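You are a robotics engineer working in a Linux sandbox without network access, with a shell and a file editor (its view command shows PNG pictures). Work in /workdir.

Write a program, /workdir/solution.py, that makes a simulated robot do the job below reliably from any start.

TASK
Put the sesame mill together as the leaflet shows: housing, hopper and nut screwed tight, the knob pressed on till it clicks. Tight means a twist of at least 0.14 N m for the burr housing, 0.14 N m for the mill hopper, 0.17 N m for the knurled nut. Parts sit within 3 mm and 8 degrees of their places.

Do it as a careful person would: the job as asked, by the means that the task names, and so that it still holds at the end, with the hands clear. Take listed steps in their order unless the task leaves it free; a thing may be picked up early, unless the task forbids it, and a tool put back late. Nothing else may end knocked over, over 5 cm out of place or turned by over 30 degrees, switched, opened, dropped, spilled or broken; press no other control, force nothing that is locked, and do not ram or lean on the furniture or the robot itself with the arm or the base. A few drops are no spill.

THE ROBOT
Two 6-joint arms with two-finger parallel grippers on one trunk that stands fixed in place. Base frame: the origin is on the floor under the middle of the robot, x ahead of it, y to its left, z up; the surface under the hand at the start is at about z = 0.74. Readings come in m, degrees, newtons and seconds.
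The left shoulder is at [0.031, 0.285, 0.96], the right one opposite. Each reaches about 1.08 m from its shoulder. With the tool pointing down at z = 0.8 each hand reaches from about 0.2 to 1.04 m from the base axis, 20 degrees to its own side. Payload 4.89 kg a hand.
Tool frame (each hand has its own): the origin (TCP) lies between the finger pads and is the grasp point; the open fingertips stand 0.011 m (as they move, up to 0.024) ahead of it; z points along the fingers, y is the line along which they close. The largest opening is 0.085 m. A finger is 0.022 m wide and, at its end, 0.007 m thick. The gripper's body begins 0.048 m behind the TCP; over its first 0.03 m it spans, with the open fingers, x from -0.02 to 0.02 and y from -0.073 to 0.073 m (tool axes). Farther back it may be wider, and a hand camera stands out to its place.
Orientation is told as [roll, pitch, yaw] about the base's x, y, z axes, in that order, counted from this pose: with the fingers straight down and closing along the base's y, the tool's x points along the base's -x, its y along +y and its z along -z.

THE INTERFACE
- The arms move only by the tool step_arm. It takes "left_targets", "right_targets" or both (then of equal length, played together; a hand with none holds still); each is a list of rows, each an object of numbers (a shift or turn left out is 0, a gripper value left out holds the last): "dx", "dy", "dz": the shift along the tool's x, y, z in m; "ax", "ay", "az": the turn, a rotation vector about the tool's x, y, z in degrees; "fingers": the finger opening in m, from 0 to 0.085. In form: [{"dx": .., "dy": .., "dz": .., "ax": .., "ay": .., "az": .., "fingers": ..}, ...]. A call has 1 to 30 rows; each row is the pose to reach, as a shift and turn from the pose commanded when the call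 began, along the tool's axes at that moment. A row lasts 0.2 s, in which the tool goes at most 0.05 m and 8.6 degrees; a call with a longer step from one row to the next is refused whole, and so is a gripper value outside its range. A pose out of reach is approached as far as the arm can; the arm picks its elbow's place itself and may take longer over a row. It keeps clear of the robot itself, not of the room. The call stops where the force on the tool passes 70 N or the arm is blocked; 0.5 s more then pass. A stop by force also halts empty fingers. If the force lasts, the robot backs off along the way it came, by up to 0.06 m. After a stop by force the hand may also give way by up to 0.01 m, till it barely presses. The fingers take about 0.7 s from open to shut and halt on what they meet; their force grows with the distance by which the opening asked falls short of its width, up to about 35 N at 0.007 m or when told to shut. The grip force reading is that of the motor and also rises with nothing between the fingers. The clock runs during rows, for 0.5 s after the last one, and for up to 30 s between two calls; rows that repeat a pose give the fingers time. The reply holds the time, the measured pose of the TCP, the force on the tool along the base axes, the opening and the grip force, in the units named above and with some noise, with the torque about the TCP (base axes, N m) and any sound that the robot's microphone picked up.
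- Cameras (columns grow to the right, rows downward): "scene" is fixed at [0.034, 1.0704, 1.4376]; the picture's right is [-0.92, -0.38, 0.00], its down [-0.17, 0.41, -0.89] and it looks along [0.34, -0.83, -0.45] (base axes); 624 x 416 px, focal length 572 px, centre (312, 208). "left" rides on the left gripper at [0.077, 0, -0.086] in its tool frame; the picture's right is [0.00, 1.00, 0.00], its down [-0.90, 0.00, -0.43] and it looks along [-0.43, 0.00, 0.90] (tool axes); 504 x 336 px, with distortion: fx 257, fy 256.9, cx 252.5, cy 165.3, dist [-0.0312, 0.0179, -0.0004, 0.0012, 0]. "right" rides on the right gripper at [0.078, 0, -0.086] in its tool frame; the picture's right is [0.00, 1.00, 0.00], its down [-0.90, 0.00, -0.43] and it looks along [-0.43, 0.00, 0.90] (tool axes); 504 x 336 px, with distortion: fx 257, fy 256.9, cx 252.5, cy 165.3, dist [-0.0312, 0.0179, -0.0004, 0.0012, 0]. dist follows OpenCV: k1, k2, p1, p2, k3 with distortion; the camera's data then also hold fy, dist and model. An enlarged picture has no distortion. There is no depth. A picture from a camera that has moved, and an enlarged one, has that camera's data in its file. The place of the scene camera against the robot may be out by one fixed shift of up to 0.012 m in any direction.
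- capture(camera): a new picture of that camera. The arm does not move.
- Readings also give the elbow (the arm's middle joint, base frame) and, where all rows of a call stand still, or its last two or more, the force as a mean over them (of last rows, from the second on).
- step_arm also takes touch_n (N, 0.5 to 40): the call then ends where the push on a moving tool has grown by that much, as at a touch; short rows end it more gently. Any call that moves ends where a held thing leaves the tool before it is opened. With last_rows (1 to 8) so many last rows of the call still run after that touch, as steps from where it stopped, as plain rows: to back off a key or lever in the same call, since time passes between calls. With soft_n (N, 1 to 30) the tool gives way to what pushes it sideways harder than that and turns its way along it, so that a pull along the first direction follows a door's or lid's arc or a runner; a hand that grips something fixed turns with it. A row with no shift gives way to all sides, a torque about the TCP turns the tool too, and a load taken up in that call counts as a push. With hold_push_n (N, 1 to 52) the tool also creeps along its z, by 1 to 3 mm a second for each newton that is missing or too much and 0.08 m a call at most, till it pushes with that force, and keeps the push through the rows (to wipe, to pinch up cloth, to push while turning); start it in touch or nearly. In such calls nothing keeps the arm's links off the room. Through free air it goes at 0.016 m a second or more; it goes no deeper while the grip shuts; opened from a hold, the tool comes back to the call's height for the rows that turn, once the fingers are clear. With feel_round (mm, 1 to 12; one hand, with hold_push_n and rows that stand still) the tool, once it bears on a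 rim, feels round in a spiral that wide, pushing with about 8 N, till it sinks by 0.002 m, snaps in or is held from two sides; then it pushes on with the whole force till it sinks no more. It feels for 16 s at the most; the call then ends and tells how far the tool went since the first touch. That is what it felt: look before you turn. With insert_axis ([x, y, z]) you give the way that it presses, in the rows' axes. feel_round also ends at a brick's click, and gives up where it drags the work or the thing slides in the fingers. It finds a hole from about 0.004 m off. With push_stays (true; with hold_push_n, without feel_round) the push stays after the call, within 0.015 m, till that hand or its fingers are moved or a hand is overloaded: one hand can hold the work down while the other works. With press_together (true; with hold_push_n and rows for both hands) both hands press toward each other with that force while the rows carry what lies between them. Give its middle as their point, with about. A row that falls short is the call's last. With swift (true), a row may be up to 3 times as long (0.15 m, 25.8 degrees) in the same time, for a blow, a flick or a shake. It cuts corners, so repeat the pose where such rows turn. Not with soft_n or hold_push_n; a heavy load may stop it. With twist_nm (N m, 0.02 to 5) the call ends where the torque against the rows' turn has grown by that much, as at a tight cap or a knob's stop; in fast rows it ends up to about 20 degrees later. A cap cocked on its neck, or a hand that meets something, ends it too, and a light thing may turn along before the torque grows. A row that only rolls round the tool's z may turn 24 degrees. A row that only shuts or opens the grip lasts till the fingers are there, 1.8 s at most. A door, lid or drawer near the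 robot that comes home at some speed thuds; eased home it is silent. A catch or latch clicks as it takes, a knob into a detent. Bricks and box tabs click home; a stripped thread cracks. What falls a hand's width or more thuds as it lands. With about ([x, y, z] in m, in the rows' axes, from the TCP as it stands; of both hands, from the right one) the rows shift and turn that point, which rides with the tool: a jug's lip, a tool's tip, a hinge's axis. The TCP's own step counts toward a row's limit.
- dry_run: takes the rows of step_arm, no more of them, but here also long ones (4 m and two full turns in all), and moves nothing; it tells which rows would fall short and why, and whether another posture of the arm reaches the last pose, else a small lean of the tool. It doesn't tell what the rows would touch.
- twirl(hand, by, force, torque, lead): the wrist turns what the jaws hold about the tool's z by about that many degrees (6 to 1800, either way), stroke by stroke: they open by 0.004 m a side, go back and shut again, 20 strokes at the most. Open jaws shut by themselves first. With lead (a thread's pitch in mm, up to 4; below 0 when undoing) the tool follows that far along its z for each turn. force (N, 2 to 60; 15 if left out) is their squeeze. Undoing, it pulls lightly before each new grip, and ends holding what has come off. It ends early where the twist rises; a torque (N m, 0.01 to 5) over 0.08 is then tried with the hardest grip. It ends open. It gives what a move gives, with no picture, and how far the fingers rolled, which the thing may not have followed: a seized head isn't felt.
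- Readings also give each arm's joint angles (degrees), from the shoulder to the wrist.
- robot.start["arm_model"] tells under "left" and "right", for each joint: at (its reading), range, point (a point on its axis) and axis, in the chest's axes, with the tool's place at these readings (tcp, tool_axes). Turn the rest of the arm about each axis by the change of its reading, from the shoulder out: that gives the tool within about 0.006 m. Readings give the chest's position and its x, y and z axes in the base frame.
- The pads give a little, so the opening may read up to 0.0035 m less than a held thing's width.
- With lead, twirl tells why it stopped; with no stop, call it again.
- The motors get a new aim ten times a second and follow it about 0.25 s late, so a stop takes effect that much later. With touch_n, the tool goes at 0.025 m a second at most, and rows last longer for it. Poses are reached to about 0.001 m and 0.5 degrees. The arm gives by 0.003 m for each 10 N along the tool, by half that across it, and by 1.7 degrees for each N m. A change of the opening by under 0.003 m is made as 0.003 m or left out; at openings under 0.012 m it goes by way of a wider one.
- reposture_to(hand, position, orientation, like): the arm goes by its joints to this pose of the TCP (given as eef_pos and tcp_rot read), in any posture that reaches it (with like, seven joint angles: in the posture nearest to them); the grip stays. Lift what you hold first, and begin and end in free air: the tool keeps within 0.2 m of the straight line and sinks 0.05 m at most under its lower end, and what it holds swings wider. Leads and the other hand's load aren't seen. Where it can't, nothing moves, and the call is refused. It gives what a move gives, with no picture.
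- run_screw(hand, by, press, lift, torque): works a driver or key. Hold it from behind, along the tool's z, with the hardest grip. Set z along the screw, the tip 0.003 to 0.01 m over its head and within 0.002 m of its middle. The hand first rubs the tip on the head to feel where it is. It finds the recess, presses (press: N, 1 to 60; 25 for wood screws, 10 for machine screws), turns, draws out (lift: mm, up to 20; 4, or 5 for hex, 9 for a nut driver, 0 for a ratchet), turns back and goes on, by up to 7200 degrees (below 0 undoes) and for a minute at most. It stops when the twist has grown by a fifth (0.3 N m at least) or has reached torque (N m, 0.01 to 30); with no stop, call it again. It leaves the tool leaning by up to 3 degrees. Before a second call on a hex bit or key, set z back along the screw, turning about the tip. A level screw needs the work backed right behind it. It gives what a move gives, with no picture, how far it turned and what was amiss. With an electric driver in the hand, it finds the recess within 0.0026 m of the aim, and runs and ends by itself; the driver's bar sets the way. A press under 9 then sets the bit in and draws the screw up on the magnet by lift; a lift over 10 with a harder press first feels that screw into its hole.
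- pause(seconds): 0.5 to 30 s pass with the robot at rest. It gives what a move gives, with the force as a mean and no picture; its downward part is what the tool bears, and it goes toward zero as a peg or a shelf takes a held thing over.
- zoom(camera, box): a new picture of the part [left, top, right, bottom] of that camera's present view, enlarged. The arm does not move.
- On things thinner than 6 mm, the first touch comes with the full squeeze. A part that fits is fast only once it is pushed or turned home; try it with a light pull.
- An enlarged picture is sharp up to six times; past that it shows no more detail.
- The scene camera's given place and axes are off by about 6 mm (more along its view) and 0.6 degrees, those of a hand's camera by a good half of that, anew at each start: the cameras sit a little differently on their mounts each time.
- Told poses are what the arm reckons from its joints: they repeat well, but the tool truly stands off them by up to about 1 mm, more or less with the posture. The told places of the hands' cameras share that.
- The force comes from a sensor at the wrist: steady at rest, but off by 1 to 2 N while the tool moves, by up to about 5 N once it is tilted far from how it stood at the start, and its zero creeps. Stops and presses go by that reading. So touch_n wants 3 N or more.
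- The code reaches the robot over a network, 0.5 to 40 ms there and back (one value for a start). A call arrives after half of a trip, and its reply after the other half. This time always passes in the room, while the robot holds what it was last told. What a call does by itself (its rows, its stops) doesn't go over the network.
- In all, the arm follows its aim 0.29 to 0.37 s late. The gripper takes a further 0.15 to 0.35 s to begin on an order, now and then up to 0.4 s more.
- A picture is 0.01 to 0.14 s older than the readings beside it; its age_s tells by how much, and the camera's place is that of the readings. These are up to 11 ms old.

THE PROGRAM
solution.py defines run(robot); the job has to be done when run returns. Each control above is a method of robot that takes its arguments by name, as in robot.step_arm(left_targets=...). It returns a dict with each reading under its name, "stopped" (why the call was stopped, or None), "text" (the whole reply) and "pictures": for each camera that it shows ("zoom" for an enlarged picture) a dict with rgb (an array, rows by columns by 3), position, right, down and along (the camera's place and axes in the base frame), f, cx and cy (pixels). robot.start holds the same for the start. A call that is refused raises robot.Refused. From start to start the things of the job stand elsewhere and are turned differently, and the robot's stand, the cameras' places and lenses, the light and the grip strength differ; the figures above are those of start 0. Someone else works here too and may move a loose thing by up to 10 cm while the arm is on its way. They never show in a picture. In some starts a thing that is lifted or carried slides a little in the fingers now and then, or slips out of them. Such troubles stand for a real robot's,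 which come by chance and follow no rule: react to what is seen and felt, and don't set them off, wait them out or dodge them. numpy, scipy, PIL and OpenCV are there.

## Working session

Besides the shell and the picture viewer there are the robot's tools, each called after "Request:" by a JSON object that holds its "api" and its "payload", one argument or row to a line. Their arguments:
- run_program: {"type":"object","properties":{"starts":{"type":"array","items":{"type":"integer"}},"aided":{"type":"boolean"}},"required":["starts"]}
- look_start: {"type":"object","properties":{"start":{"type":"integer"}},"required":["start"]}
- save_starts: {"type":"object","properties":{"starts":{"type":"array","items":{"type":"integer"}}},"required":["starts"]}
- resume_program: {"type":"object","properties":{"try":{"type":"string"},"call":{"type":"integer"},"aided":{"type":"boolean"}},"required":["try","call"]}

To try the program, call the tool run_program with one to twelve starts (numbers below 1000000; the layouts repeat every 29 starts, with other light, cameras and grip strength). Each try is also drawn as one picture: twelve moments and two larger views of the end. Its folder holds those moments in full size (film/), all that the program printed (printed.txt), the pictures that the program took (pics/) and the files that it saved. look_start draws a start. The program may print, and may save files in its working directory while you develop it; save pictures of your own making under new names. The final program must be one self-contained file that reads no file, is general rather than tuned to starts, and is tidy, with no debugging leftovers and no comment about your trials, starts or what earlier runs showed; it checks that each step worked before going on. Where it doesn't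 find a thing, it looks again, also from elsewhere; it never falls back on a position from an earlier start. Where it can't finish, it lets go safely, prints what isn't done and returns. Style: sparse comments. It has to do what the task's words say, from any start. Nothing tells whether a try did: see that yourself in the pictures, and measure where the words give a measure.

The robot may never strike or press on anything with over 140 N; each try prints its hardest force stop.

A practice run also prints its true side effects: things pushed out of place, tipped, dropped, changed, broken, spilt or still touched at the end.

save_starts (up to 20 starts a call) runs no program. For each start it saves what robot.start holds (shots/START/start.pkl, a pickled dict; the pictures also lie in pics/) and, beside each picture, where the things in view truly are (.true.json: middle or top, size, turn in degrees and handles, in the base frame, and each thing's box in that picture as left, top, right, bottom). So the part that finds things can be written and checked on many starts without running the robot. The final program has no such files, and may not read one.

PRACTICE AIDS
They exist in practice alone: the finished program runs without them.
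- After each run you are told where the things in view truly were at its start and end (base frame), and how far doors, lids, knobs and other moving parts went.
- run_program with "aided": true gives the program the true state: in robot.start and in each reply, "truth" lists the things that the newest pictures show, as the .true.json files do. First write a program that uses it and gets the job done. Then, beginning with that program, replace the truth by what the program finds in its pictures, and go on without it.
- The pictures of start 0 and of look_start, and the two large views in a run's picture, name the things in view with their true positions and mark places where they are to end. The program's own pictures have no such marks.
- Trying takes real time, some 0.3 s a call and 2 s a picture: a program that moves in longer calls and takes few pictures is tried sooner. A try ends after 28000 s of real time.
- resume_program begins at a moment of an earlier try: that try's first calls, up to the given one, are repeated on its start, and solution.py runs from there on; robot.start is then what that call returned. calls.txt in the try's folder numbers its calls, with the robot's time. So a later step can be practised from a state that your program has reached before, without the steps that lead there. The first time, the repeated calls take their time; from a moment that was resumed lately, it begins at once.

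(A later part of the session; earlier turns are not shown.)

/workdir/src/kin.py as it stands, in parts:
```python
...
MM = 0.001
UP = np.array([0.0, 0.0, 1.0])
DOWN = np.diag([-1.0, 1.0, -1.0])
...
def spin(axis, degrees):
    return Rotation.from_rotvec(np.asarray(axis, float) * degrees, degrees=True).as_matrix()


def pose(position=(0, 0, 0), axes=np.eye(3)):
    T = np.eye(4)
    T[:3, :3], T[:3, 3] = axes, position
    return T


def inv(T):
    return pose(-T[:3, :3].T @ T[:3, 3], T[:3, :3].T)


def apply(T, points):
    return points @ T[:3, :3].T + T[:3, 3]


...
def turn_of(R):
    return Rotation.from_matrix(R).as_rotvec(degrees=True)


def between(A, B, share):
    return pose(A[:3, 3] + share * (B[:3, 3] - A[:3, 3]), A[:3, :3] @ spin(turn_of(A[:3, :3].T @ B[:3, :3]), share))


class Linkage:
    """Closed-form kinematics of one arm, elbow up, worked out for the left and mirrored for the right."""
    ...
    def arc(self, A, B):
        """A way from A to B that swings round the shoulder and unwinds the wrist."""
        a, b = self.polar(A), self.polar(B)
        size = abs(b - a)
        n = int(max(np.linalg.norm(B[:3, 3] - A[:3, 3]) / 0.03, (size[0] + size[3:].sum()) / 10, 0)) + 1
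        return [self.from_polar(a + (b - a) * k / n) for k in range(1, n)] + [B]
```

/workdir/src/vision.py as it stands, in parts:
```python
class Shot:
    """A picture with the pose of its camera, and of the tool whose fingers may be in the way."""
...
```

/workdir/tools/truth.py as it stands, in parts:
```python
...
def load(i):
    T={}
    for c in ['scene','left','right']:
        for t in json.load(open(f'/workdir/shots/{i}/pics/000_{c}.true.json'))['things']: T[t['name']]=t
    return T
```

```bash
cd /workdir; cat src/shapes.py; cat src/vision.py
```

```text
def outline(corners, closed=True, gap=1.0):
    """Points and tangents along a polyline."""
    corners = np.array(corners, float)
    ends = np.roll(corners, -1, 0)
    pieces = []
    for a, b in list(zip(corners, ends))[:None if closed else -1]:
        n = int(np.linalg.norm(b - a) / gap + 0.5) or 1
        pieces.append(np.c_[a + np.outer((np.arange(n) + 0.5) / n, b - a), np.tile(unit(b - a), (n, 1))])
    return np.vstack(pieces)


def loop(r, z, x=0.0, wave=0.0, lobes=0):
    a = np.linspace(0, 2 * np.pi, int(np.clip(4 * r + 12, 6 * lobes, 72)), endpoint=False)
    r = r + wave * np.cos(lobes * a)
    points = np.c_[x + r * np.cos(a), r * np.sin(a), z + 0 * a]
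    return np.c_[points, unit(np.roll(points, -1, 0) - np.roll(points, 1, 0))]


def hexagon(flats, z):
    a = np.radians(np.arange(30, 390, 60))
    return outline(np.c_[np.c_[np.cos(a), np.sin(a)] * flats / np.sqrt(3), z + 0 * a], gap=0.7)


def both_ends(edges):
    return np.vstack([edges, edges * [-1, -1, 1, -1, -1, 1]])


class Shape:
    """A turned part in mm: its half section (r, z) counter-clockwise, the circles that show, and its key edges."""

    def __init__(self, section, rims, keys=(), period=0, opaque=None):
        self.section = np.array(section) * MM
        self.radius, self.height = self.section.max(0)
        self.middle = UP * self.height / 2
        self.reach = np.hypot(self.radius, self.height / 2)
        self.period = period
        scale = [MM] * 3 + [1] * 3
        self.rims = np.vstack([loop(r, z) for r, z in rims]) * scale
        self.keys = np.vstack([np.empty((0, 6)), *keys]) * scale
        filled = np.zeros((600, 300), np.uint8)
        for polygon in opaque or [section]:
            cv2.fillPoly(filled, [np.int32(np.round(np.array(polygon) * 5)) + [0, 10]], 1)
        self.filled = cv2.erode(filled, np.ones((5, 5), np.uint8)) > 0
        flanks = outline(self.section, gap=1.5 * MM)
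        self.flanks = flanks[flanks[:, 3] > 0.2]

    def hides(self, points, eye):
        rays = unit(eye - points)
        nearest = ((self.middle - points) * rays).sum(1, keepdims=True)
        start = np.maximum(nearest - self.reach, 0)
        t = start + np.maximum(nearest + self.reach - start, 0) * np.linspace(0, 1, 40)
        x, y, z = (points[:, None, k] + t * rays[:, None, k] for k in range(3))
        rows = np.clip(z * 5000 + 10.5, 0, 599).astype(int)
        return self.filled[rows, np.minimum(np.hypot(x, y) * 5000 + 0.5, 299).astype(int)].any(1)

    def edges(self, eye, keyed):
        """Points and tangents of the edges seen from eye, all in the part's frame."""
        r, z, dr, dz = self.flanks.T
        c = (r + dr / dz * (eye[2] - z)) / max(np.hypot(*eye[:2]), 1e-6)
        r, z, dr, dz, c = np.tile(np.array([r, z, dr, dz, c])[:, abs(c) < 0.97], 2)
        a = np.arctan2(eye[1], eye[0]) + np.arccos(c) * np.repeat([1, -1], len(c) // 2)
        sides = np.c_[r * np.cos(a), r * np.sin(a), z, dr * np.cos(a), dr * np.sin(a), dz]
        found = np.vstack([self.rims, sides] + [self.keys] * keyed)
        return found[~self.hides(found[:, :3], eye)]


PIN = 68 * MM
SHAPES = {
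    'cup': Shape(
        [(0, 0), (43, 2), (43, 8), (30.5, 14), (29, 38), (25.3, 38), (25.3, 45.2), (24.4, 46), (21, 46), (21, 8), (0, 8)],
        [(43, 2), (43, 8), (30.5, 14), (29, 38), (25.3, 45.2), (24.4, 46), (20.98, 46)]),
    'housing': Shape(
        [(25.7, 0), (29.2, 0), (28.8, 22), (25.3, 22), (25.3, 29.2), (24.4, 30), (21, 30), (21, 14.2), (16.5, 14.2),
         (16.5, 8), (25.7, 8)],
        [(29.2, 0), (29, 8), (28.8, 22), (25.3, 29.2), (24.4, 30), (21, 30), (16.5, 14.2), (16.5, 8), (7, 12.2), (4.2, 12.2)],
        [both_ends(outline([(20.5, s * 4.5, z), (24.2, s * 4.5, z)], False, 0.5)) for s in (-1, 1) for z in (22, 30)]
        + [both_ends(outline([(x, s * 4.5, 22), (x, s * 4.5, 29)], False)) for s in (-1, 1) for x in (20.5, 24.9)], 180),
    'shaft': Shape(
        [(0, 0), (2, 0), (3, 1), (3, 11), (7, 11), (7, 13.7), (3.8, 13.7), (3.8, 93.5), (2.9, 96.5), (2.9, 106), (2, 107.5),
         (0, 107.5)],
        [(2, 0), (7, 11), (7, 13.7), (2, 107.5), (2.9, 106)], [hexagon(7, 93.5)], 60),
    'cone': Shape(
        [(4, 0), (11.7, 0), (11.7, 4), (8.9, 12), (8.9, 26), (4, 26)],
        [(11.6, 0), (8.9, 26), (4.05, 26)], [hexagon(7.7, 26), loop(8.9, 26, wave=-0.4, lobes=6)], 60),
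    'ring': Shape(
        [(13.5, 0), (20.4, 0), (20.4, 24), (17, 24)], [(20.4, 0), (20.3, 24), (16.95, 24), (13.5, 0)],
        [both_ends(outline([(20.3, -3, z), (24.3, -3, z), (24.3, 3, z), (20.3, 3, z)], False, 0.6)) for z in (9, 15)], 180),
    'sleeve': Shape(
        [(4.4, 0), (7.5, 0), (7.5, 45), (4.4, 45)], [(7.4, 0), (7.3, 45), (4.9, 45), (4.9, 0)]),
    'hopper': Shape(
        [(25.7, 0), (29.2, 0), (29, 49.4), (28.2, 50), (25.7, 50)],
        [(29.2, 0), (29.2, 7), (29, 49.5), (25.7, 50), (25.7, 19.2), (25.7, 16.4), (18, 19.2), (18, 16.4)],
        opaque=[[(25.7, 0), (29.2, 0), (29.2, 7), (25.7, 7)], [(18, 16.4), (25.7, 16.4), (25.7, 19.2), (18, 19.2)]]),
    'lid': Shape(
        [(8, 0), (24, 0), (25.2, 1.2), (25.2, 7), (29, 7), (29, 15.4), (27.5, 17), (8, 17)],
        [(24, 0), (29, 7), (29, 15.4), (27.5, 17), (8, 17), (8, 0)]),
    'crank': Shape(
        [(4, 0), (9.5, 0), (9.5, 12.3), (4, 12.3)], [(9.5, 0), (9.5, 12.3), (4.05, 12.3)],
        [hexagon(7.7, 12.3), loop(2.6, 17.5, 68),
         outline([(11, -5.75, 3.5), (73.3, -5.75, 3.5), (73.3, 5.75, 3.5), (11, 5.75, 3.5)], False, 1.5)], 360),
    'nut': Shape(
        [(3, 0), (9, 0), (9, 2), (12, 2), (12, 13), (11, 14.8), (0, 16), (0, 13), (3, 13)],
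        [(12, 2), (11.9, 13), (11, 14.8), (9, 0), (3.5, 0)]),
    'knob': Shape(
        [(3.2, 0), (7.8, 0), (11.1, 12), (11.8, 16), (12, 24), (9, 28.3), (5, 29.5), (0, 30), (0, 15), (3.2, 15)],
        [(7.8, 0), (4, 0)]),
}


def tip(opening):
    """How far the fingertips stand ahead of the TCP."""
    return np.interp(opening, [0, 0.012, 0.024, 0.04, 0.058, 0.07, 0.085], [24, 24.2, 23.7, 22.3, 19.3, 15.9, 10.7]) * MM


def finger_boxes(opening):
    """Low and high corners of pads and knuckles in the tool's frame."""
    y, z = opening / 2, tip(opening)
    boxes = np.array([[(-0.011, y, z - 0.038), (0.011, y + 0.007, z)],
                      [(-0.008, y, z - 0.038), (0.008, y + 0.014, z - 0.009)],
                      [(-0.019, y + 0.001, -0.06), (0.019, y + 0.018, z - 0.038)],
                      [(-0.014, y, -0.08), (0.014, 0.058 + 0.35 * y, z - 0.046)]])
    return np.vstack([boxes, np.sort(boxes * [1, -1, 1], 1)])


class Shot:
    """A picture with the pose of its camera, and of the tool whose fingers may be in the way."""

    def __init__(self, picture, camera, tool, opening):
        self.f, self.centre = picture['f'], np.array([picture['cx'], picture['cy']])
        self.rgb = picture['rgb']
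        if np.any(picture.get('dist', 0)):
            matrix = np.array([[self.f, 0, picture['cx']], [0, picture['fy'], picture['cy']], [0, 0, 1]])
            self.rgb = cv2.undistort(self.rgb, matrix, np.array(picture['dist'], float))
        self.camera, self.tool, self.opening = camera, tool, opening
        self.size = np.array(self.rgb.shape[1::-1])
        self.cache = {}

    @property
    def eye(self):
        return self.camera[:3, 3]

    def project(self, points):
        q = (points - self.eye) @ self.camera[:3, :3]
        return self.centre + self.f * q[..., :2] / np.maximum(q[..., 2:], 0.01)

    def on_level(self, pixels, z):
        rays = np.insert((pixels - self.centre) / self.f, 2, 1, -1) @ self.camera[:3, :3].T
        return self.eye + rays * (z - self.eye[2]) / np.minimum(rays[..., 2:], -1e-3)

    def scale(self, point):
        return self.f / np.linalg.norm(point - self.eye)

    def behind_fingers(self, points):
        eye = apply(inv(self.tool), self.eye)
        rays = apply(inv(self.tool), points) - eye + 1e-9
        t = (finger_boxes(self.opening)[:, :, None] - eye) / rays
        enter = t.min(1).max(-1)
        return ((enter < t.max(1).min(-1)) & (enter < 0.995)).any(0)

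    def shows(self, points):
        pixels = self.project(points)
        return ((pixels > 3) & (pixels < self.size - 4)).all(-1) & ~self.behind_fingers(points)

    def smooth(self, blur):
        if blur not in self.cache:
            self.cache[blur] = cv2.GaussianBlur(self.rgb.astype(np.float32), (0, 0), blur)
        return self.cache[blur]

    def grain(self, blur):
        """Edge direction as a doubled angle; its length nears 1 on clear edges."""
        if ('grain', blur) not in self.cache:
            gx, gy = (cv2.Sobel(self.smooth(blur), -1, *order, scale=0.125) for order in ((1, 0), (0, 1)))
            xx, yy, xy = (gx * gx).sum(2), (gy * gy).sum(2), (gx * gy).sum(2)
            self.cache['grain', blur] = np.dstack([xx - yy, 2 * xy]) / (xx + yy + (5 / blur) ** 2)[..., None]
        return self.cache['grain', blur]

    def edges(self, shape, T, keyed=False, others=()):
        """The visible edge points of a part at pose T, their pixels and their normals in the picture."""
        local = shape.edges(apply(inv(T), self.eye), keyed)
        points, tangents = apply(T, local[:, :3]), local[:, 3:] @ T[:3, :3].T
        seen = self.shows(points)
        for other, at in others:
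            seen &= ~other.hides(apply(inv(at), points), apply(inv(at), self.eye))
        return self.traced(points[seen], tangents[seen])

    def traced(self, points, tangents):
        pixels = self.project(points)
        return points, pixels, unit(self.project(points + tangents * 1e-4) - pixels)[:, ::-1] * [1, -1]

    def agreement(self, pixels, normals, blur):
        """Per point, how well the picture shows an edge with this normal, from -1 to 1."""
        doubled = np.stack([normals[..., 0] ** 2 - normals[..., 1] ** 2, 2 * normals[..., 0] * normals[..., 1]], -1)
        return (sample(self.grain(blur), pixels) * doubled).sum(-1)

    def edge_offsets(self, pixels, normals, spread):
        """Distance along each normal to the likeliest edge, and how clear that edge is."""
        pitch = max(0.6, spread / 4)
        steps = np.arange(-11, 12) * pitch
        colours = sample(self.smooth(1 if spread < 5 else 2), pixels[:, None] + steps[:, None] * normals[:, None])
        slope = np.linalg.norm(colours[:, 2:] - colours[:, :-2], axis=2)
        before, here, after = slope[:, :-2], slope[:, 1:-1], slope[:, 2:]
        merit = np.sqrt(here) * np.exp(-0.5 * (steps[2:-2] / spread) ** 2) * ((here >= before) & (here > after))
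        best = np.arange(len(pixels)), merit.argmax(1)
        a, b, c = before[best], here[best], after[best]
        offsets = steps[2:-2][best[1]] + pitch * np.clip(0.5 * (a - c) / np.minimum(a - 2 * b + c, -1e-6), -0.5, 0.5)
        return offsets, (merit[best] > 0) * b * b / (b * b + 60 * pitch ** 2)


def sample(image, pixels):
    if pixels.size == 0:
        return np.zeros(pixels.shape[:-1] + image.shape[2:])
    grid = np.float32(pixels.reshape(len(pixels), -1, 2))
    return cv2.remap(image, grid, None, cv2.INTER_LINEAR).reshape(pixels.shape[:-1] + image.shape[2:])


def match(shape, T, shots, keyed=False, others=(), blur=1):
    values = np.concatenate([s.agreement(*s.edges(shape, T, keyed, others)[1:], blur) for s in shots])
    return values.sum() / (len(values) + 10)


def fit(shape, start, shots, slack, keyed=False, others=(), spreads=(2, 1.2, 0.7, 0.4, 0.3, 0.25), frame=np.eye(3), pivot=None):
    """Pull a part's pose onto the edges in the pictures; slack is the expected error along and about frame, in mm and degrees."""
    weight = np.diag(1 / (np.array(slack) * np.repeat([MM, np.pi / 180], 3)) ** 2)
    pivot = shape.middle if pivot is None else pivot
    T, moved = start, np.zeros(6)
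    for spread in spreads:
        centre = apply(T, pivot)
        rows, gaps, trust = [], [], []
        for shot in shots:
            points, pixels, normals = shot.edges(shape, T, keyed, others)
            scale = shot.scale(centre)
            offsets, clear = shot.edge_offsets(pixels, normals, max(spread * MM * scale, 1.2))
            push = np.stack([((shot.project(points + 1e-4 * axis) - pixels) * normals).sum(1) for axis in frame.T], 1) * 1e4
            rows.append(np.c_[push, np.cross((points - centre) @ frame, push)] / scale)
            gaps.append(offsets / scale)
            trust.append(clear)
        rows, gaps, trust = np.vstack(rows), np.concatenate(gaps), np.concatenate(trust)
        step, noise = np.zeros(6), spread * MM
        for _ in range(4):
            w = trust / (1 + ((gaps - rows @ step) / (0.6 * noise)) ** 2) / noise ** 2
            step = np.linalg.solve(rows.T * w @ rows + weight, rows.T * w @ gaps - weight @ moved)
        moved += step
        R = spin(frame @ step[3:], 180 / np.pi) @ T[:3, :3]
        T = pose(centre + frame @ step[:3] - R @ pivot, R)
    return T


def slide(shape, T, shot, radius, grain=0.8 * MM, keyed=False, others=()):
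    """Try a pose at all level shifts within radius; returns the best match and the pose there."""
    centre = apply(T, shape.middle)
    scale = shot.scale(centre)
    _, pixels, normals = shot.edges(shape, T, keyed, others)
    if len(pixels) < 12:
        return 0.0, T
    every = len(pixels) // 110 + 1
    stride = max(grain * scale, 1.0)
    steps = np.arange(-int(radius * scale / stride), int(radius * scale / stride) + 1) * stride
    shifts = np.stack(np.meshgrid(steps, steps), -1).reshape(-1, 2)
    values = shot.agreement(pixels[::every] + shifts[:, None], normals[::every], max(round(stride * 0.6), 1))
    values = values.sum(1) / (values.shape[1] + 10)
    best = values.argmax()
    return values[best], shifted(T, shot.on_level(shot.project(centre) + shifts[best], centre[2]) - centre)


def find_key(shape, T, shots, others=()):
    """Turn a part about its axis to where its slots, lugs, hexagon or arm show best."""
    turns = np.arange(-shape.period / 2, shape.period / 2, 1.5)
    values = np.zeros(len(turns))
    for k, turn in enumerate(turns):
        at = T @ pose(axes=spin(UP, turn))
        points, tangents = apply(at, shape.keys[:, :3]), shape.keys[:, 3:] @ at[:3, :3].T
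        for shot in shots:
            seen = shot.shows(points)
            for other, place in [(shape, at), *others]:
                seen &= ~other.hides(apply(inv(place), points), apply(inv(place), shot.eye))
            values[k] += shot.agreement(*shot.traced(points[seen], tangents[seen])[1:], 1).sum() / (seen.sum() + 10)
    values = sum(np.roll(values, k) * w for k, w in zip(range(-2, 3), (1, 2, 3, 2, 1)))
    return T @ pose(axes=spin(UP, turns[values.argmax()]))
```

```bash
cd /workdir; cat src/devmove.py; cat tools/dbg.py; cat tools/truth.py; cat /tmp/cal2.py; cat solution.py | head -80; ls runs
```

```text
import pickle
CAM=np.array([0.077,0,-0.086])
class Dev:
    def __init__(s,robot):
        s.robot=robot; s.last=robot.start
        s.K={h:Linkage(robot.start['arm_model'][h],np.array(robot.start['chest position'])) for h in('left','right')}
        s.aim={h:s.meas(h) for h in s.K}
    def meas(s,h): r=s.last; return pose(r[h+'_eef_pos'],Rotation.from_euler('xyz',r[h+'_tcp_rot'],degrees=True).as_matrix()@DOWN)
    def call(s,n,**k):
        o=getattr(s.robot,n)(**k)
        if 'left_eef_pos' in o: s.last=o
        if o['stopped']: print('STOP',n,o['stopped'])
        return o
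    def follow(s,h,path,fingers=None,**k):
        pts=[];A=s.aim[h]
        for B in path:
            n=int(max(np.linalg.norm(B[:3,3]-A[:3,3])/0.045,np.linalg.norm(turn_of(A[:3,:3].T@B[:3,:3]))/8.4))+1
            pts+=[between(A,B,(i+1)/n) for i in range(n)]; A=B
        for i in range(0,len(pts),30):
            rows=[]
            for B in pts[i:i+30]:
                E=inv(s.aim[h])@B
                r=dict(zip(['dx','dy','dz','ax','ay','az'],map(float,np.r_[E[:3,3],turn_of(E[:3,:3])])))
                if fingers is not None: r['fingers']=fingers
                rows.append(r)
            o=s.call('step_arm',**{h+'_targets':rows},**k); s.aim[h]=B
        return o
    def go(s,h,B,**k): return s.follow(h,s.K[h].arc(s.aim[h],B)+[B],**k)
from PIL import Image, ImageDraw
def overlay(shot, items, text='', s=1.0, others=()):
    im=Image.fromarray(shot.rgb)
    if s!=1: im=im.resize((int(im.width*s),int(im.height*s)),Image.BICUBIC)
    d=ImageDraw.Draw(im)
    for shape,T in items:
        for u,v in shot.edges(shape,T,True,others)[1]:
            u,v=(u+.5)*s-.5,(v+.5)*s-.5; d.rectangle([round(u),round(v),round(u)+1,round(v)+1],fill=(255,0,0))
    d.text((3,3),text,fill=(0,0,255)); return im
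def grid(ims,cols=4,out='/tmp/m.png',s=1.0):
    if s!=1: ims=[i.resize((int(i.width*s),int(i.height*s)),Image.LANCZOS) for i in ims]
    w=max(i.width for i in ims); h=max(i.height for i in ims)
    W=Image.new('RGB',(w*cols,h*((len(ims)+cols-1)//cols)))
    for k,i in enumerate(ims): W.paste(i,((k%cols)*w,(k//cols)*h))
    W.save(out)
def ptxt(T,shape=None):
    c=T[:3,3] if shape is None else apply(T,shape.middle)
    return '%.1f %.1f %.1f tilt %.1f yaw %.1f'%(*(c*1000),angle(T[:3,2],UP),np.degrees(np.arctan2(T[1,0],T[0,0])))
import json,collections
def load(i):
    T={}
    for c in ['scene','left','right']:
        for t in json.load(open(f'/workdir/shots/{i}/pics/000_{c}.true.json'))['things']: T[t['name']]=t
    return T
exec(open('src/kin.py').read())
import pickle
from scipy.optimize import least_squares
from scipy.ndimage import map_coordinates
LOG=pickle.load(open('runs/007_start18/log.pkl','rb'))
a=np.linspace(0,2*np.pi,90,endpoint=False)
def pr(pos,C,c,P):
    q=(P-pos)@C
    return np.stack([c['cx']+c['f']*q[:,0]/q[:,2],c['cy']+c['f']*q[:,1]/q[:,2]],1)
def circ(x,r): return x+r*np.stack([np.cos(a),np.sin(a),0*a],1)
OUT=[]
for hand in('left','right'):
  L=[l for l in LOG if l[0]=='cal' and l[1]==hand]; obs=[]
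  for tag,h,T,c in L:
    C=np.stack([c['right'],c['down'],c['along']],1)
    g=cv2.GaussianBlur(c['rgb'].astype(np.float32).mean(2),(0,0),1)
    uv=pr(c['position'],C,c,circ(np.array([0.623,-0.077,0.786]),0.021))
    ctr=uv.mean(0); t=np.roll(uv,-1,0)-np.roll(uv,1,0); n=np.stack([t[:,1],-t[:,0]],1); n/=np.linalg.norm(n,axis=1)[:,None]
    n*=np.sign(((uv-ctr)*n).sum(1))[:,None]
    best=None
    G=lambda p: map_coordinates(g,[p[...,1],p[...,0]],order=1,mode='nearest')
    for s in np.arange(0.96,1.04,0.01):
        d=np.stack(np.meshgrid(np.arange(-35,36,1.5),np.arange(-35,36,1.5)),-1).reshape(-1,1,2)
        p=ctr+(uv-ctr)*s+d
        sc=np.clip(G(p+n*1.5)-G(p-n*1.5),-40,40).mean(1); k=sc.argmax()
        if best is None or sc[k]>best[0]: best=(sc[k],p[k])
    p=best[1]; o=np.arange(-4,4.1,0.25)
    q=p[:,None]+o[None,:,None]*n[:,None]
    gr=G(q+n[:,None]*.7)-G(q-n[:,None]*.7); k=gr.argmax(1)
    obs.append((c,C,T[:3,3],T[:3,:3],q[np.arange(len(a)),k]))
  C0=Rotation.from_matrix([R.T@C for c,C,p,R,uv in obs]).mean().as_matrix()
  print(Rotation.from_matrix(C0).as_euler('xyz',degrees=True))
  def cam(x,C,p):
    Ct=C@Rotation.from_rotvec(x[3:6]*1e-3).as_matrix(); Rt=C@C0.T
    return p+Rt@(np.array([0.0769,0,-0.0859])+x[:3]*1e-3),Ct
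  def res(x,per=False):
    out=[]
    for c,C,p,R,uv in obs:
        pos,Ct=cam(x,C,p); f=c['f']
        d=np.c_[(uv[:,0]-c['cx'])/f,(uv[:,1]-c['cy'])/f,np.ones(len(uv))]@Ct.T
        P=pos+d*((x[8]*1e-3-pos[2])/d[:,2])[:,None]
        v=P[:,:2]*1e3-x[6:8]; rr=np.linalg.norm(v,axis=1)
        if per:
            s=np.linalg.lstsq(np.c_[v/rr[:,None],np.ones(len(v))],rr-20.98,rcond=None); print('   ',s[0].round(2),np.sqrt(s[1]/90).round(3))
        out.append(rr-20.98)
    return np.concatenate(out)
  s=least_squares(res,np.r_[np.zeros(6),623,-77,786],loss='soft_l1',f_scale=0.2)
  np.set_printoptions(suppress=True)
  print(hand,s.x.round(2),np.sqrt(np.mean(s.fun**2))); res(s.x,True)
  for tag,h,T,c in LOG:
    if h==hand:
        pos,Ct=cam(s.x,np.stack([c['right'],c['down'],c['along']],1),T[:3,3]); OUT.append(dict(tag=tag,hand=h,rgb=c['rgb'],T=pose(pos,Ct),f=c['f'],cx=c['cx'],cy=c['cy']))
pickle.dump(OUT,open('/workdir/geo18.pkl','wb'))
print([(i,o['tag']) for i,o in enumerate(OUT)])
import numpy as np
import cv2
from scipy.spatial.transform import Rotation

UP = np.array([0.0, 0.0, 1.0])
DOWN = np.diag([-1.0, 1.0, -1.0])


def unit(v):
    return v / np.maximum(np.linalg.norm(v, axis=-1, keepdims=True), 1e-12)


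def spin(axis, degrees):
    return Rotation.from_rotvec(np.asarray(axis, float) * degrees, degrees=True).as_matrix()


def pose(position=(0, 0, 0), axes=np.eye(3)):
    T = np.eye(4)
    T[:3, :3], T[:3, 3] = axes, position
    return T


def inv(T):
    return pose(-T[:3, :3].T @ T[:3, 3], T[:3, :3].T)


def apply(T, points):
    return points @ T[:3, :3].T + T[:3, 3]


def shifted(T, by):
    return pose(T[:3, 3] + by, T[:3, :3])


def wrap(degrees, period=360.0):
    return (degrees + period / 2) % period - period / 2


def angle(a, b):
    return np.degrees(np.arccos(np.clip(unit(a) @ unit(b), -1, 1)))


def turn_of(R):
    return Rotation.from_matrix(R).as_rotvec(degrees=True)


def between(A, B, share):
    return pose(A[:3, 3] + share * (B[:3, 3] - A[:3, 3]), A[:3, :3] @ spin(turn_of(A[:3, :3].T @ B[:3, :3]), share))


class Linkage:
    """Closed-form kinematics of one arm, elbow up, worked out for the left and mirrored for the right."""

    def __init__(self, model, chest):
        p = np.array(model['point']) + chest
        self.mirror = np.diag([1.0, np.sign(p[0, 1] - chest[1]), 1.0, 1.0])
        self.base = self.mirror[:3, :3] @ p[0]
        self.limits = np.array(model['range'])[[0, 1, 3, 4, 5, 6]]
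        self.upper, self.fore, self.side, self.neck, self.tool = 0.425, 0.392, 0.134, 0.1, 0.242

    def solve(self, T):
        """Joint angles and the places of elbow and wrist joints; None if out of reach."""
        T = self.mirror @ T @ self.mirror
        d = T[:3, 2]
        third = T[:3, 3] - self.tool * d
        v = third - self.base
        span = np.hypot(v[0], v[1])
        if span < self.side + 0.02:
            return None
        q1 = -np.arctan2(v[1], v[0]) - np.arcsin(self.side / span)
        ahead, across = np.array([np.cos(q1), -np.sin(q1), 0]), np.array([np.sin(q1), np.cos(q1), 0])
        w = unit(np.cross(d, across))
        second = third - self.neck * w
        first = second + self.side * across
        r, z = (first - self.base) @ ahead, first[2] - self.base[2]
        bend = (r * r + z * z - self.upper ** 2 - self.fore ** 2) / (2 * self.upper * self.fore)
        if abs(bend) > 1:
            return None
        q3 = np.arccos(bend)
        q2 = np.arctan2(r, z) - np.arctan2(self.fore * np.sin(q3), self.upper + self.fore * bend)
003_start0
004_start0
005_start0
006_start0
007_start18
008_start0
008_start1
008_start10
008_start11
008_start2
008_start3
008_start4
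008_start5
008_start6
008_start7
008_start8
008_start9
```

View /workdir/start0/pics/000_scene.png

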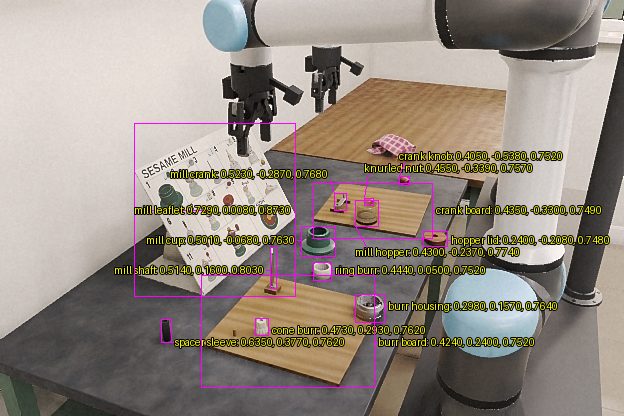

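```bash
cd /workdir; cat tools/mont.py; python -c "
exec(open('tools/truth.py').read())
for i in (0,1,18):
    print(i)
    for k,v in load(i).items(): print('  ',v)
"; ls runs/008_start0 runs/008_start0/pics; tail -30 solution.py
```

```text
import sys,glob
from PIL import Image, ImageDraw
def mont(fs, cols=3, rot=0, out='/tmp/m.png', scale=1.0, label=True):
    ims=[Image.open(f).convert('RGB') for f in fs]
    if rot: ims=[i.rotate(rot) for i in ims]
    if scale!=1: ims=[i.resize((int(i.width*scale),int(i.height*scale)),Image.LANCZOS) for i in ims]
    w=max(i.width for i in ims); h=max(i.height for i in ims)
    W=Image.new('RGB',(w*cols,h*((len(ims)+cols-1)//cols)))
    for k,(i,f) in enumerate(zip(ims,fs)):
        if label: ImageDraw.Draw(i).text((3,3),f.split('/')[-1][:-4],fill=(255,0,255))
        W.paste(i,((k%cols)*w,(k//cols)*h))
    W.save(out)
if __name__=='__main__':
    import argparse
    a=argparse.ArgumentParser(); a.add_argument('f',nargs='+'); a.add_argument('-c',type=int,default=3); a.add_argument('-r',type=int,default=0); a.add_argument('-s',type=float,default=1); a.add_argument('-o',default='/tmp/m.png')
    a=a.parse_args(); mont(a.f,a.c,a.r,a.o,a.s)
0
   {'name': 'mill cup', 'centre': [0.501, -0.068, 0.763], 'size': [0.086, 0.086, 0.046], 'yaw': 67.0, 'tilt': 0, 'foot_top_z': [0.74, 0.786], 'box': [367, 17, 436, 84]}
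   {'name': 'mill shaft', 'centre': [0.514, 0.16, 0.803], 'size': [0.014, 0.014, 0.108], 'yaw': -90.0, 'tilt': 0, 'foot_top_z': [0.749, 0.856]}
   {'name': 'cone burr', 'centre': [0.473, 0.293, 0.762], 'size': [0.024, 0.024, 0.026], 'yaw': 75.0, 'tilt': 0, 'foot_top_z': [0.749, 0.775]}
   {'name': 'ring burr', 'centre': [0.444, 0.05, 0.752], 'size': [0.049, 0.041, 0.024], 'yaw': -112.0, 'tilt': 0, 'foot_top_z': [0.74, 0.764], 'box': [481, -9, 518, 23]}
   {'name': 'spacer sleeve', 'centre': [0.635, 0.377, 0.762], 'size': [0.015, 0.015, 0.045], 'yaw': -31.0, 'tilt': 0, 'foot_top_z': [0.74, 0.785]}
   {'name': 'hopper lid', 'centre': [0.24, -0.208, 0.748], 'size': [0.058, 0.058, 0.017], 'yaw': -160.0, 'tilt': 0, 'foot_top_z': [0.74, 0.757]}
   {'name': 'mill crank', 'centre': [0.523, -0.287, 0.768], 'size': [0.082, 0.019, 0.018], 'yaw': -87.0, 'tilt': 0, 'foot_top_z': [0.759, 0.777], 'box': [213, 61, 274, 76]}
   {'name': 'burr housing', 'centre': [0.298, 0.157, 0.764], 'size': [0.058, 0.058, 0.03], 'yaw': -174.0, 'tilt': 0, 'foot_top_z': [0.749, 0.779]}
   {'name': 'mill hopper', 'centre': [0.43, -0.237, 0.774], 'size': [0.058, 0.058, 0.05], 'yaw': -8.0, 'tilt': 0, 'foot_top_z': [0.749, 0.799], 'box': [259, -8, 311, 18]}
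   {'name': 'knurled nut', 'centre': [0.455, -0.339, 0.757], 'size': [0.024, 0.024, 0.016], 'yaw': -131.0, 'tilt': 0, 'foot_top_z': [0.749, 0.765], 'box': [193, 2, 213, 25]}
   {'name': 'crank knob', 'centre': [0.405, -0.538, 0.752], 'size': [0.024, 0.024, 0.03], 'yaw': 90.0, 'tilt': 83, 'foot_top_z': [0.735, 0.769]}
   {'name': 'crank board', 'centre': [0.435, -0.33, 0.749], 'size': [0.26, 0.28, 0.019], 'yaw': -87.0, 'tilt': 0, 'foot_top_z': [0.74, 0.759], 'box': [108, -8, 311, 110]}
   {'name': 'burr board', 'centre': [0.424, 0.24, 0.752], 'size': [0.26, 0.28, 0.025], 'yaw': -90.0, 'tilt': 0, 'foot_top_z': [0.74, 0.765], 'box': [504, 70, 516, 99]}
   {'name': 'mill leaflet', 'centre': [0.729, 0.008, 0.873], 'size': [0.42, 0.193, 0.265], 'yaw': -94.0, 'tilt': 0, 'foot_top_z': [0.74, 1.005], 'box': [287, 133, 517, 339]}
1
   {'name': 'mill cup', 'centre': [0.512, 0.022, 0.763], 'size': [0.086, 0.086, 0.046], 'yaw': 26.0, 'tilt': 0, 'foot_top_z': [0.74, 0.786], 'box': [474, -9, 518, 63]}
   {'name': 'mill shaft', 'centre': [0.614, 0.235, 0.803], 'size': [0.014, 0.014, 0.108], 'yaw': -86.0, 'tilt': 0, 'foot_top_z': [0.749, 0.856]}
   {'name': 'cone burr', 'centre': [0.489, 0.288, 0.762], 'size': [0.024, 0.024, 0.026], 'yaw': -39.0, 'tilt': 0, 'foot_top_z': [0.749, 0.775]}
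   {'name': 'ring burr', 'centre': [0.626, 0.377, 0.761], 'size': [0.049, 0.041, 0.024], 'yaw': 49.0, 'tilt': 0, 'foot_top_z': [0.749, 0.773]}
   {'name': 'spacer sleeve', 'centre': [0.527, 0.416, 0.771], 'size': [0.015, 0.015, 0.045], 'yaw': -42.0, 'tilt': 0, 'foot_top_z': [0.749, 0.794]}
   {'name': 'hopper lid', 'centre': [0.436, -0.094, 0.748], 'size': [0.058, 0.058, 0.017], 'yaw': -85.0, 'tilt': 0, 'foot_top_z': [0.74, 0.757]}
   {'name': 'mill crank', 'centre': [0.61, -0.296, 0.768], 'size': [0.082, 0.019, 0.018], 'yaw': -98.0, 'tilt': 0, 'foot_top_z': [0.759, 0.777], 'box': [222, 99, 285, 120]}
   {'name': 'burr housing', 'centre': [0.386, 0.091, 0.755], 'size': [0.058, 0.058, 0.03], 'yaw': 168.0, 'tilt': 0, 'foot_top_z': [0.74, 0.77]}
   {'name': 'mill hopper', 'centre': [0.498, -0.179, 0.772], 'size': [0.058, 0.058, 0.05], 'yaw': 28.0, 'tilt': 17, 'foot_top_z': [0.736, 0.808], 'box': [325, -8, 400, 39]}
   {'name': 'knurled nut', 'centre': [0.487, -0.324, 0.757], 'size': [0.024, 0.024, 0.016], 'yaw': -40.0, 'tilt': 0, 'foot_top_z': [0.749, 0.765], 'box': [219, -8, 241, 12]}
   {'name': 'crank knob', 'centre': [0.419, -0.509, 0.752], 'size': [0.024, 0.024, 0.03], 'yaw': -100.0, 'tilt': 83, 'foot_top_z': [0.735, 0.769]}
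   {'name': 'burr board', 'centre': [0.518, 0.309, 0.752], 'size': [0.26, 0.28, 0.025], 'yaw': -86.0, 'tilt': 0, 'foot_top_z': [0.74, 0.765]}
   {'name': 'crank board', 'centre': [0.516, -0.322, 0.749], 'size': [0.26, 0.28, 0.019], 'yaw': -98.0, 'tilt': 0, 'foot_top_z': [0.74, 0.759], 'box': [124, -7, 349, 148]}
   {'name': 'mill leaflet', 'centre': [0.812, -0.05, 0.873], 'size': [0.42, 0.193, 0.265], 'yaw': -94.0, 'tilt': 0, 'foot_top_z': [0.74, 1.005], 'box': [269, 164, 517, 339]}
18
   {'name': 'mill cup', 'centre': [0.623, -0.077, 0.763], 'size': [0.086, 0.086, 0.046], 'yaw': 54.0, 'tilt': 0, 'foot_top_z': [0.74, 0.786], 'box': [372, 143, 432, 196]}
   {'name': 'mill shaft', 'centre': [0.64, 0.159, 0.803], 'size': [0.014, 0.014, 0.108], 'yaw': -94.0, 'tilt': 0, 'foot_top_z': [0.749, 0.856]}
   {'name': 'cone burr', 'centre': [0.607, 0.293, 0.762], 'size': [0.024, 0.024, 0.026], 'yaw': -23.0, 'tilt': 0, 'foot_top_z': [0.749, 0.775]}
   {'name': 'ring burr', 'centre': [0.748, 0.255, 0.752], 'size': [0.049, 0.041, 0.024], 'yaw': 77.0, 'tilt': 0, 'foot_top_z': [0.74, 0.764]}
   {'name': 'spacer sleeve', 'centre': [0.501, 0.447, 0.762], 'size': [0.015, 0.015, 0.045], 'yaw': -14.0, 'tilt': 0, 'foot_top_z': [0.74, 0.785]}
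   {'name': 'hopper lid', 'centre': [0.498, -0.432, 0.757], 'size': [0.058, 0.058, 0.017], 'yaw': 4.0, 'tilt': 0, 'foot_top_z': [0.749, 0.766], 'box': [135, 64, 182, 110]}
   {'name': 'mill crank', 'centre': [0.664, -0.311, 0.768], 'size': [0.082, 0.019, 0.018], 'yaw': -94.0, 'tilt': 0, 'foot_top_z': [0.759, 0.777], 'box': [225, 191, 278, 206]}
   {'name': 'burr housing', 'centre': [0.462, 0.237, 0.764], 'size': [0.058, 0.058, 0.03], 'yaw': 163.0, 'tilt': 0, 'foot_top_z': [0.749, 0.779]}
   {'name': 'mill hopper', 'centre': [0.68, -0.442, 0.774], 'size': [0.058, 0.058, 0.05], 'yaw': 82.0, 'tilt': 0, 'foot_top_z': [0.749, 0.799], 'box': [146, 184, 190, 234]}
   {'name': 'knurled nut', 'centre': [0.571, -0.325, 0.757], 'size': [0.024, 0.024, 0.016], 'yaw': -170.0, 'tilt': 0, 'foot_top_z': [0.749, 0.765], 'box': [232, 130, 250, 149]}
   {'name': 'crank knob', 'centre': [0.676, -0.206, 0.752], 'size': [0.024, 0.024, 0.03], 'yaw': -54.0, 'tilt': 83, 'foot_top_z': [0.736, 0.767], 'box': [308, 190, 324, 210]}
   {'name': 'crank board', 'centre': [0.571, -0.343, 0.749], 'size': [0.26, 0.28, 0.019], 'yaw': -94.0, 'tilt': 0, 'foot_top_z': [0.74, 0.759], 'box': [129, 23, 336, 220]}
   {'name': 'burr board', 'centre': [0.556, 0.246, 0.752], 'size': [0.26, 0.28, 0.025], 'yaw': -94.0, 'tilt': 0, 'foot_top_z': [0.74, 0.765], 'box': [498, 171, 515, 205]}
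   {'name': 'mill leaflet', 'centre': [0.855, -0.01, 0.873], 'size': [0.42, 0.193, 0.265], 'yaw': -91.0, 'tilt': 0, 'foot_top_z': [0.74, 1.005], 'box': [293, 233, 517, 339]}
runs/008_start0:
calls.txt
film
film.png
log.pkl
pics
printed.txt
solution.py

runs/008_start0/pics:
000_left.json
000_left.png
000_right.json
000_right.png
000_scene.json
000_scene.png
002_left.json
002_left.png
004_right.json
004_right.png
007_left.json
007_left.png
009_right.json
009_right.png
011_left.json
011_left.png
014_right.json
014_right.png
016_left.json
016_left.png
018_right.json
018_right.png
    def meas(s,h): r=s.last; return pose(r[h+'_eef_pos'],Rotation.from_euler('xyz',r[h+'_tcp_rot'],degrees=True).as_matrix()@DOWN)
    def call(s,n,**k):
        o=getattr(s.robot,n)(**k)
        if 'left_eef_pos' in o: s.last=o
        if o['stopped']: print('STOP',n,o['stopped'])
        return o
    def follow(s,h,path,fingers=None,**k):
        pts=[];A=s.aim[h]
        for B in path:
            n=int(max(np.linalg.norm(B[:3,3]-A[:3,3])/0.045,np.linalg.norm(turn_of(A[:3,:3].T@B[:3,:3]))/8.4))+1
            pts+=[between(A,B,(i+1)/n) for i in range(n)]; A=B
        for i in range(0,len(pts),30):
            rows=[]
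            for B in pts[i:i+30]:
                E=inv(s.aim[h])@B
                r=dict(zip(['dx','dy','dz','ax','ay','az'],map(float,np.r_[E[:3,3],turn_of(E[:3,:3])])))
                if fingers is not None: r['fingers']=fingers
                rows.append(r)
            o=s.call('step_arm',**{h+'_targets':rows},**k); s.aim[h]=B
        return o
    def go(s,h,B,**k): return s.follow(h,s.K[h].arc(s.aim[h],B)+[B],**k)
def run(robot):
    d=Dev(robot); log=[]
    cup=[t for t in robot.start['truth'] if t['name']=='mill cup'][0]['centre']
    for x in (0.27,0.43,0.59,0.75):
        for h,s in (('left',1),('right',-1)):
            d.go(h,pose([x+0.077,s*0.27,1.06],DOWN))
            o=d.call('capture',camera=h); log.append((h,d.meas(h),o['pictures'][h]))
        if x+0.23>cup[0]+0.33: break
    pickle.dump(log,open('log.pkl','wb'))
```

```bash
cd /workdir; python - <<'E'
import pickle,numpy as np
s=pickle.load(open('shots/0/start.pkl','rb'))
print(s.keys())
for h in('left','right'):
    print(s['arm_model'][h]['range'])
    p=s['pictures'][h]; print({k:v for k,v in p.items() if k!='rgb'})
    print(s[h+'_eef_pos'],s[h+'_tcp_rot'])
E
cat runs/008_start0/calls.txt | head -8; head -30 runs/007_start18/printed.txt
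```

```text
dict_keys(['stopped', 'text', 't', 'left_eef_pos', 'left_tcp_rot', 'left_wrist_force', 'left_torque', 'left_gripper_width', 'left_finger_force', 'left_joint angles', 'left_elbow', 'right_eef_pos', 'right_tcp_rot', 'right_wrist_force', 'right_torque', 'right_gripper_width', 'right_finger_force', 'right_joint angles', 'right_elbow', 'chest position', 'chest axes', 'pictures', 'arm_model'])
[[-170.0, 170.0], [-95.0, 112.0], [0.0, 0.0], [2.0, 164.0], [-66.0, 273.0], [-170.0, 170.0], [-175.0, 175.0]]
{'position': array([0.4544, 0.1819, 1.1761]), 'right': array([5.0e-04, 1.0e+00, 1.1e-03]), 'down': array([ 9.024e-01, -9.000e-04,  4.311e-01]), 'along': array([ 4.311e-01,  8.000e-04, -9.024e-01]), 'f': 257.0, 'cx': 252.5, 'cy': 165.3, 'fy': 256.9, 'dist': array([-0.0312,  0.0179, -0.0004,  0.0012,  0.    ]), 'model': 'radial', 'age_s': 0.1}
[0.5309, 0.1811, 1.091] [0.1, -0.1, 0.0]
[[-170.0, 170.0], [-95.0, 112.0], [0.0, 0.0], [2.0, 164.0], [-66.0, 273.0], [-170.0, 170.0], [-175.0, 175.0]]
{'position': array([ 0.4862, -0.2738,  1.1299]), 'right': array([-1.5e-03,  1.0e+00,  2.0e-04]), 'down': array([0.9021, 0.0013, 0.4315]), 'along': array([ 4.315e-01,  8.000e-04, -9.021e-01]), 'f': 257.0, 'cx': 252.5, 'cy': 165.3, 'fy': 256.9, 'dist': array([-0.0312,  0.0179, -0.0004,  0.0012,  0.    ]), 'model': 'radial', 'age_s': 0.082}
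[0.5644, -0.2742, 1.0442] [0.0, -0.1, 0.1]
1 2.3 s step_arm
2 2.3 s capture
3 4.8 s step_arm
4 4.8 s capture
5 6.9 s step_arm
6 6.9 s capture
7 9.0 s step_arm
8 9.0 s capture
cal [ 0.1 -0.2  0.4] [-0.2   0.13  0.  ] [ 0.  -0.1  0.3] [-0.    0.13  0.  ]
cal [-0.4  0.   0.5] [ 0.3  -0.07 -0.17] [-0.3  0.   0.2] [ 0.25  0.03 -0.09]
cal [-0.7  0.5  0.2] [ 0.1  -0.17  0.  ] [-0.5  0.5  0.1] [ 0.   -0.17 -0.1 ]
cal [-0.1  0.   0.2] [-0.1  -0.27 -0.  ] [-0.3 -0.1  0.3] [-0.1  -0.27  0.1 ]
cal [ 0.  -0.1  0.6] [-0.1  -0.27  0.1 ] [-0.3  0.   0.4] [-0.   -0.27  0.1 ]
cal [-0.3 -0.5 -0.5] [0.1  0.13 0.1 ] [-0.3 -0.6 -0.4] [0.1  0.03 0.1 ]
cup [-0.4  0.6  0.4] [ 0.    0.03 -0.  ] [-0.4  0.5  0.3] [-0.14 -0.07  0.08]
burr housing [-0.3 -0.6  0.6] [ 0.2   0.03 -0.  ] [-0.2 -0.6  0.6] [ 0.1   0.03 -0.  ]
burr housing [-0.2 -0.3  0.5] [ 0.02 -0.17  0.1 ] [-0.1 -0.4  0.3] [0.02 0.03 0.1 ]
skip burr housing
cone burr [-0.1  0.3  0.2] [-0.    0.03  0.1 ] [-0.  -0.1  0. ] [-0.    0.03  0.1 ]
cone burr [ 0.4 -0.   0.2] [-0.17 -0.17  0.2 ] [ 0.5 -0.1  0.1] [-0.07  0.03  0.2 ]
cone burr [0.4 0.3 0.5] [ 0.08  0.03 -0.16] [0.5 0.3 0.5] [ 0.18  0.13 -0.16]
ring burr [ 0.  -0.8  0.5] [-0.    0.23  0.1 ] [-0.2 -0.6  0.3] [-0.    0.03  0.2 ]
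ring burr [ 0.  -0.1  0.3] [ 0.12 -0.27  0.1 ] [ 0.3 -0.2  0.3] [ 0.02 -0.07  0.1 ]
ring burr [-0.1  0.2  0.6] [-0.08 -0.07 -0.24] [0.  0.2 0.5] [ 0.04  0.03 -0.08]
spacer sleeve [-0.   0.5  0.4] [0.1  0.03 0.2 ] [0.1 0.4 0.6] [0.2  0.03 0.2 ]
spacer sleeve [-0.1  0.1  0.7] [-0.18 -0.07  0.1 ] [0.  0.  0.7] [-0.18  0.03  0.1 ]
spacer sleeve [0.3 0.4 1. ] [ 0.04  0.03 -0.08] [0.4 0.3 1. ] [ 0.14  0.03 -0.08]
mill shaft [ 0.4 -0.5 -0.1] [-0.1   0.03  0.  ] [ 0.2 -0.1 -0.1] [-0.    0.03 -0.  ]
mill shaft [-0.4  0.3  0.7] [ 0.2  -0.17  0.  ] [-0.1  0.2  0.6] [ 0.2  -0.07  0.  ]
mill shaft [-0.7  0.4  0.4] [ 0.04 -0.07  0.32] [-0.4  0.3  0.4] [0.04 0.03 0.32]
cal [-0.5  0.2 -0.3] [ 0.2   0.33 -0.  ] [-0.6  0.2 -0.3] [-0.    0.23  0.  ]
cal [-0.4 -0.4  0.4] [-0.05  0.13  0.09] [-0.3 -0.3  0.2] [0.05 0.23 0.09]
cal [-0.5 -0.  -0.3] [ 0.1  -0.07  0.  ] [-0.4 -0.  -0.2] [ 0.1  -0.07 -0.1 ]
cal [-0.1  0.3 -0.5] [ 0.    0.03 -0.1 ] [-0.3  0.4 -0.3] [ 0.    0.03 -0.1 ]
cal [ 0.  -0.1 -0.1] [-0.2   0.13 -0.2 ] [-0.1 -0.1 -0.1] [-0.2   0.13 -0.1 ]
cal [-0.2  0.5 -1. ] [-0.1   0.13 -0.1 ] [-0.1  0.4 -0.9] [ 0.   -0.07 -0.1 ]
cup [ 0.   0.1 -0.3] [-0.03  0.03 -0.15] [-0.1  0.  -0.3] [-0.16  0.03 -0.08]
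mill crank [ 0.  -0.1  0. ] [ 0.    0.03 -0.  ] [-0.1  0.   0. ] [ 0.    0.03 -0.  ]
```

```bash
cd /workdir; cat > src/hand.py <<'E'


class Failure(Exception):
    """A step that did not work."""


class Hand:
    """One arm with its gripper and camera."""

    def __init__(self, robot, name):
        self.robot, self.name = robot, name
        self.side = 1 if name == 'left' else -1
        self.links = Linkage(robot.start['arm_model'][name], np.array(robot.start['chest position']))
        self.read(robot.start)
        self.aim = self.now
        picture = robot.start['pictures'][name]
        self.mount = inv(self.now) @ pose(picture['position'], camera_axes(picture))
        self.lens = picture['f'], np.array([picture['cx'], picture['cy']]), np.array(picture['rgb'].shape[1::-1])
        self.misfit = np.zeros(6)

    def read(self, reply):
        position, turns, self.force, self.torque, opening = (
            np.array(reply[f'{self.name}_{key}'], float) for key in ('eef_pos', 'tcp_rot', 'wrist_force', 'torque', 'gripper_width'))
        self.now = pose(position, Rotation.from_euler('xyz', turns, degrees=True).as_matrix() @ DOWN)
        self.opening = float(opening)
        self.reply = reply

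    def call(self, control, **arguments):
        self.read(getattr(self.robot, control)(**arguments))
        return self.reply['stopped']

    def follow(self, path, fingers=None, pace=1.0, rest=0, **options):
        """Moves through the poses; returns why it was stopped, or None."""
        steps, A = [], self.aim
        for B in path:
            turn = turn_of(A[:3, :3].T @ B[:3, :3])
            most = 22 if np.hypot(*turn[:2]) < 1e-3 and np.allclose(A[:3, 3], B[:3, 3], atol=1e-6) else 8.4
            n = int(max(np.linalg.norm(B[:3, 3] - A[:3, 3]) / 0.045, np.linalg.norm(turn) / most) / pace) + 1
            steps += [between(A, B, (k + 1) / n) for k in range(n)]
            A = B
        steps += [A] * rest
        for first in range(0, len(steps), 30):
            rows = []
            for B in steps[first:first + 30]:
                step = inv(self.aim) @ B
                rows.append(dict(zip(('dx', 'dy', 'dz', 'ax', 'ay', 'az'), np.r_[step[:3, 3], turn_of(step[:3, :3])].tolist())))
                if fingers is not None:
                    rows[-1]['fingers'] = float(np.clip(fingers, 0, 0.085))
            stopped = self.call('step_arm', **{f'{self.name}_targets': rows}, **options)
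            astray = stopped or 'hold_push_n' in options or np.linalg.norm(self.now[:3, 3] - B[:3, 3]) > 0.004
            self.aim = self.now if astray else B
            if stopped:
                return stopped
        return None

    def swing(self, B, **options):
        return self.follow(self.links.arc(self.aim, B), **options)

    def grip(self, opening):
        return self.follow([self.aim], opening)

    def settle(self, B):
        """Takes out the small error that a move leaves."""
        for _ in range(3):
            error = inv(self.now) @ B
            if np.linalg.norm(error[:3, 3]) < 0.25 * MM and np.linalg.norm(turn_of(error[:3, :3])) < 0.25:
                break
            self.aim = self.now
            self.follow([B], rest=1)
        self.aim = B

    def camera(self, tool):
        return tool @ self.mount @ pose(self.misfit[:3], spin(self.misfit[3:], 180 / np.pi))

    def viewpoint(self, point, axes, distance, above=18):
        """The tool pose with these axes from which the point shows that many degrees above the picture's middle."""
        camera = self.camera(pose(axes=axes))
        ray = camera[:3, :3] @ [0, -np.sin(np.radians(above)), np.cos(np.radians(above))]
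        return pose(point - distance * ray - camera[:3, 3], axes)

    def shoot(self, point=None, radius=None):
        """A whole picture, or an enlarged one of a ball round the point."""
        if point is None:
            picture = self.robot.capture(camera=self.name)['pictures'][self.name]
        else:
            f, centre, size = self.lens
            q = apply(inv(self.camera(self.now)), point)
            half = np.clip(f * radius * np.linalg.norm(q) / q[2] ** 2, size[1] / 12, size[1] / 2.2) * size / size[1]
            middle = np.clip(centre + f * q[:2] / max(q[2], 0.01), half, size - half)
            box = np.round(np.r_[middle - half, middle + half]).astype(int).tolist()
            picture = self.robot.zoom(camera=self.name, box=box)['pictures']['zoom']
        tool = pose(self.now[:3, 3], camera_axes(picture) @ self.mount[:3, :3].T)
        return Shot(picture, self.camera(tool), tool, self.opening)


def camera_axes(picture):
    return Rotation.from_matrix(np.column_stack([picture['right'], picture['down'], picture['along']])).as_matrix()


def facing(yaw=0.0, pitch=0.0):
    """Tool axes: pointing down, pitched toward the camera's side by so many degrees, then turned about the vertical."""
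    return spin(UP, yaw) @ spin([0, 1, 0], -pitch) @ DOWN
E
python - <<'E'
exec(open('/workdir/src/kin.py').read()); 
R=spin([0,1,0],-30)@DOWN
print(R[:,2], R[:,0])
E
```

```text
[ 0.5        0.        -0.8660254] [-0.8660254  0.        -0.5      ]
```

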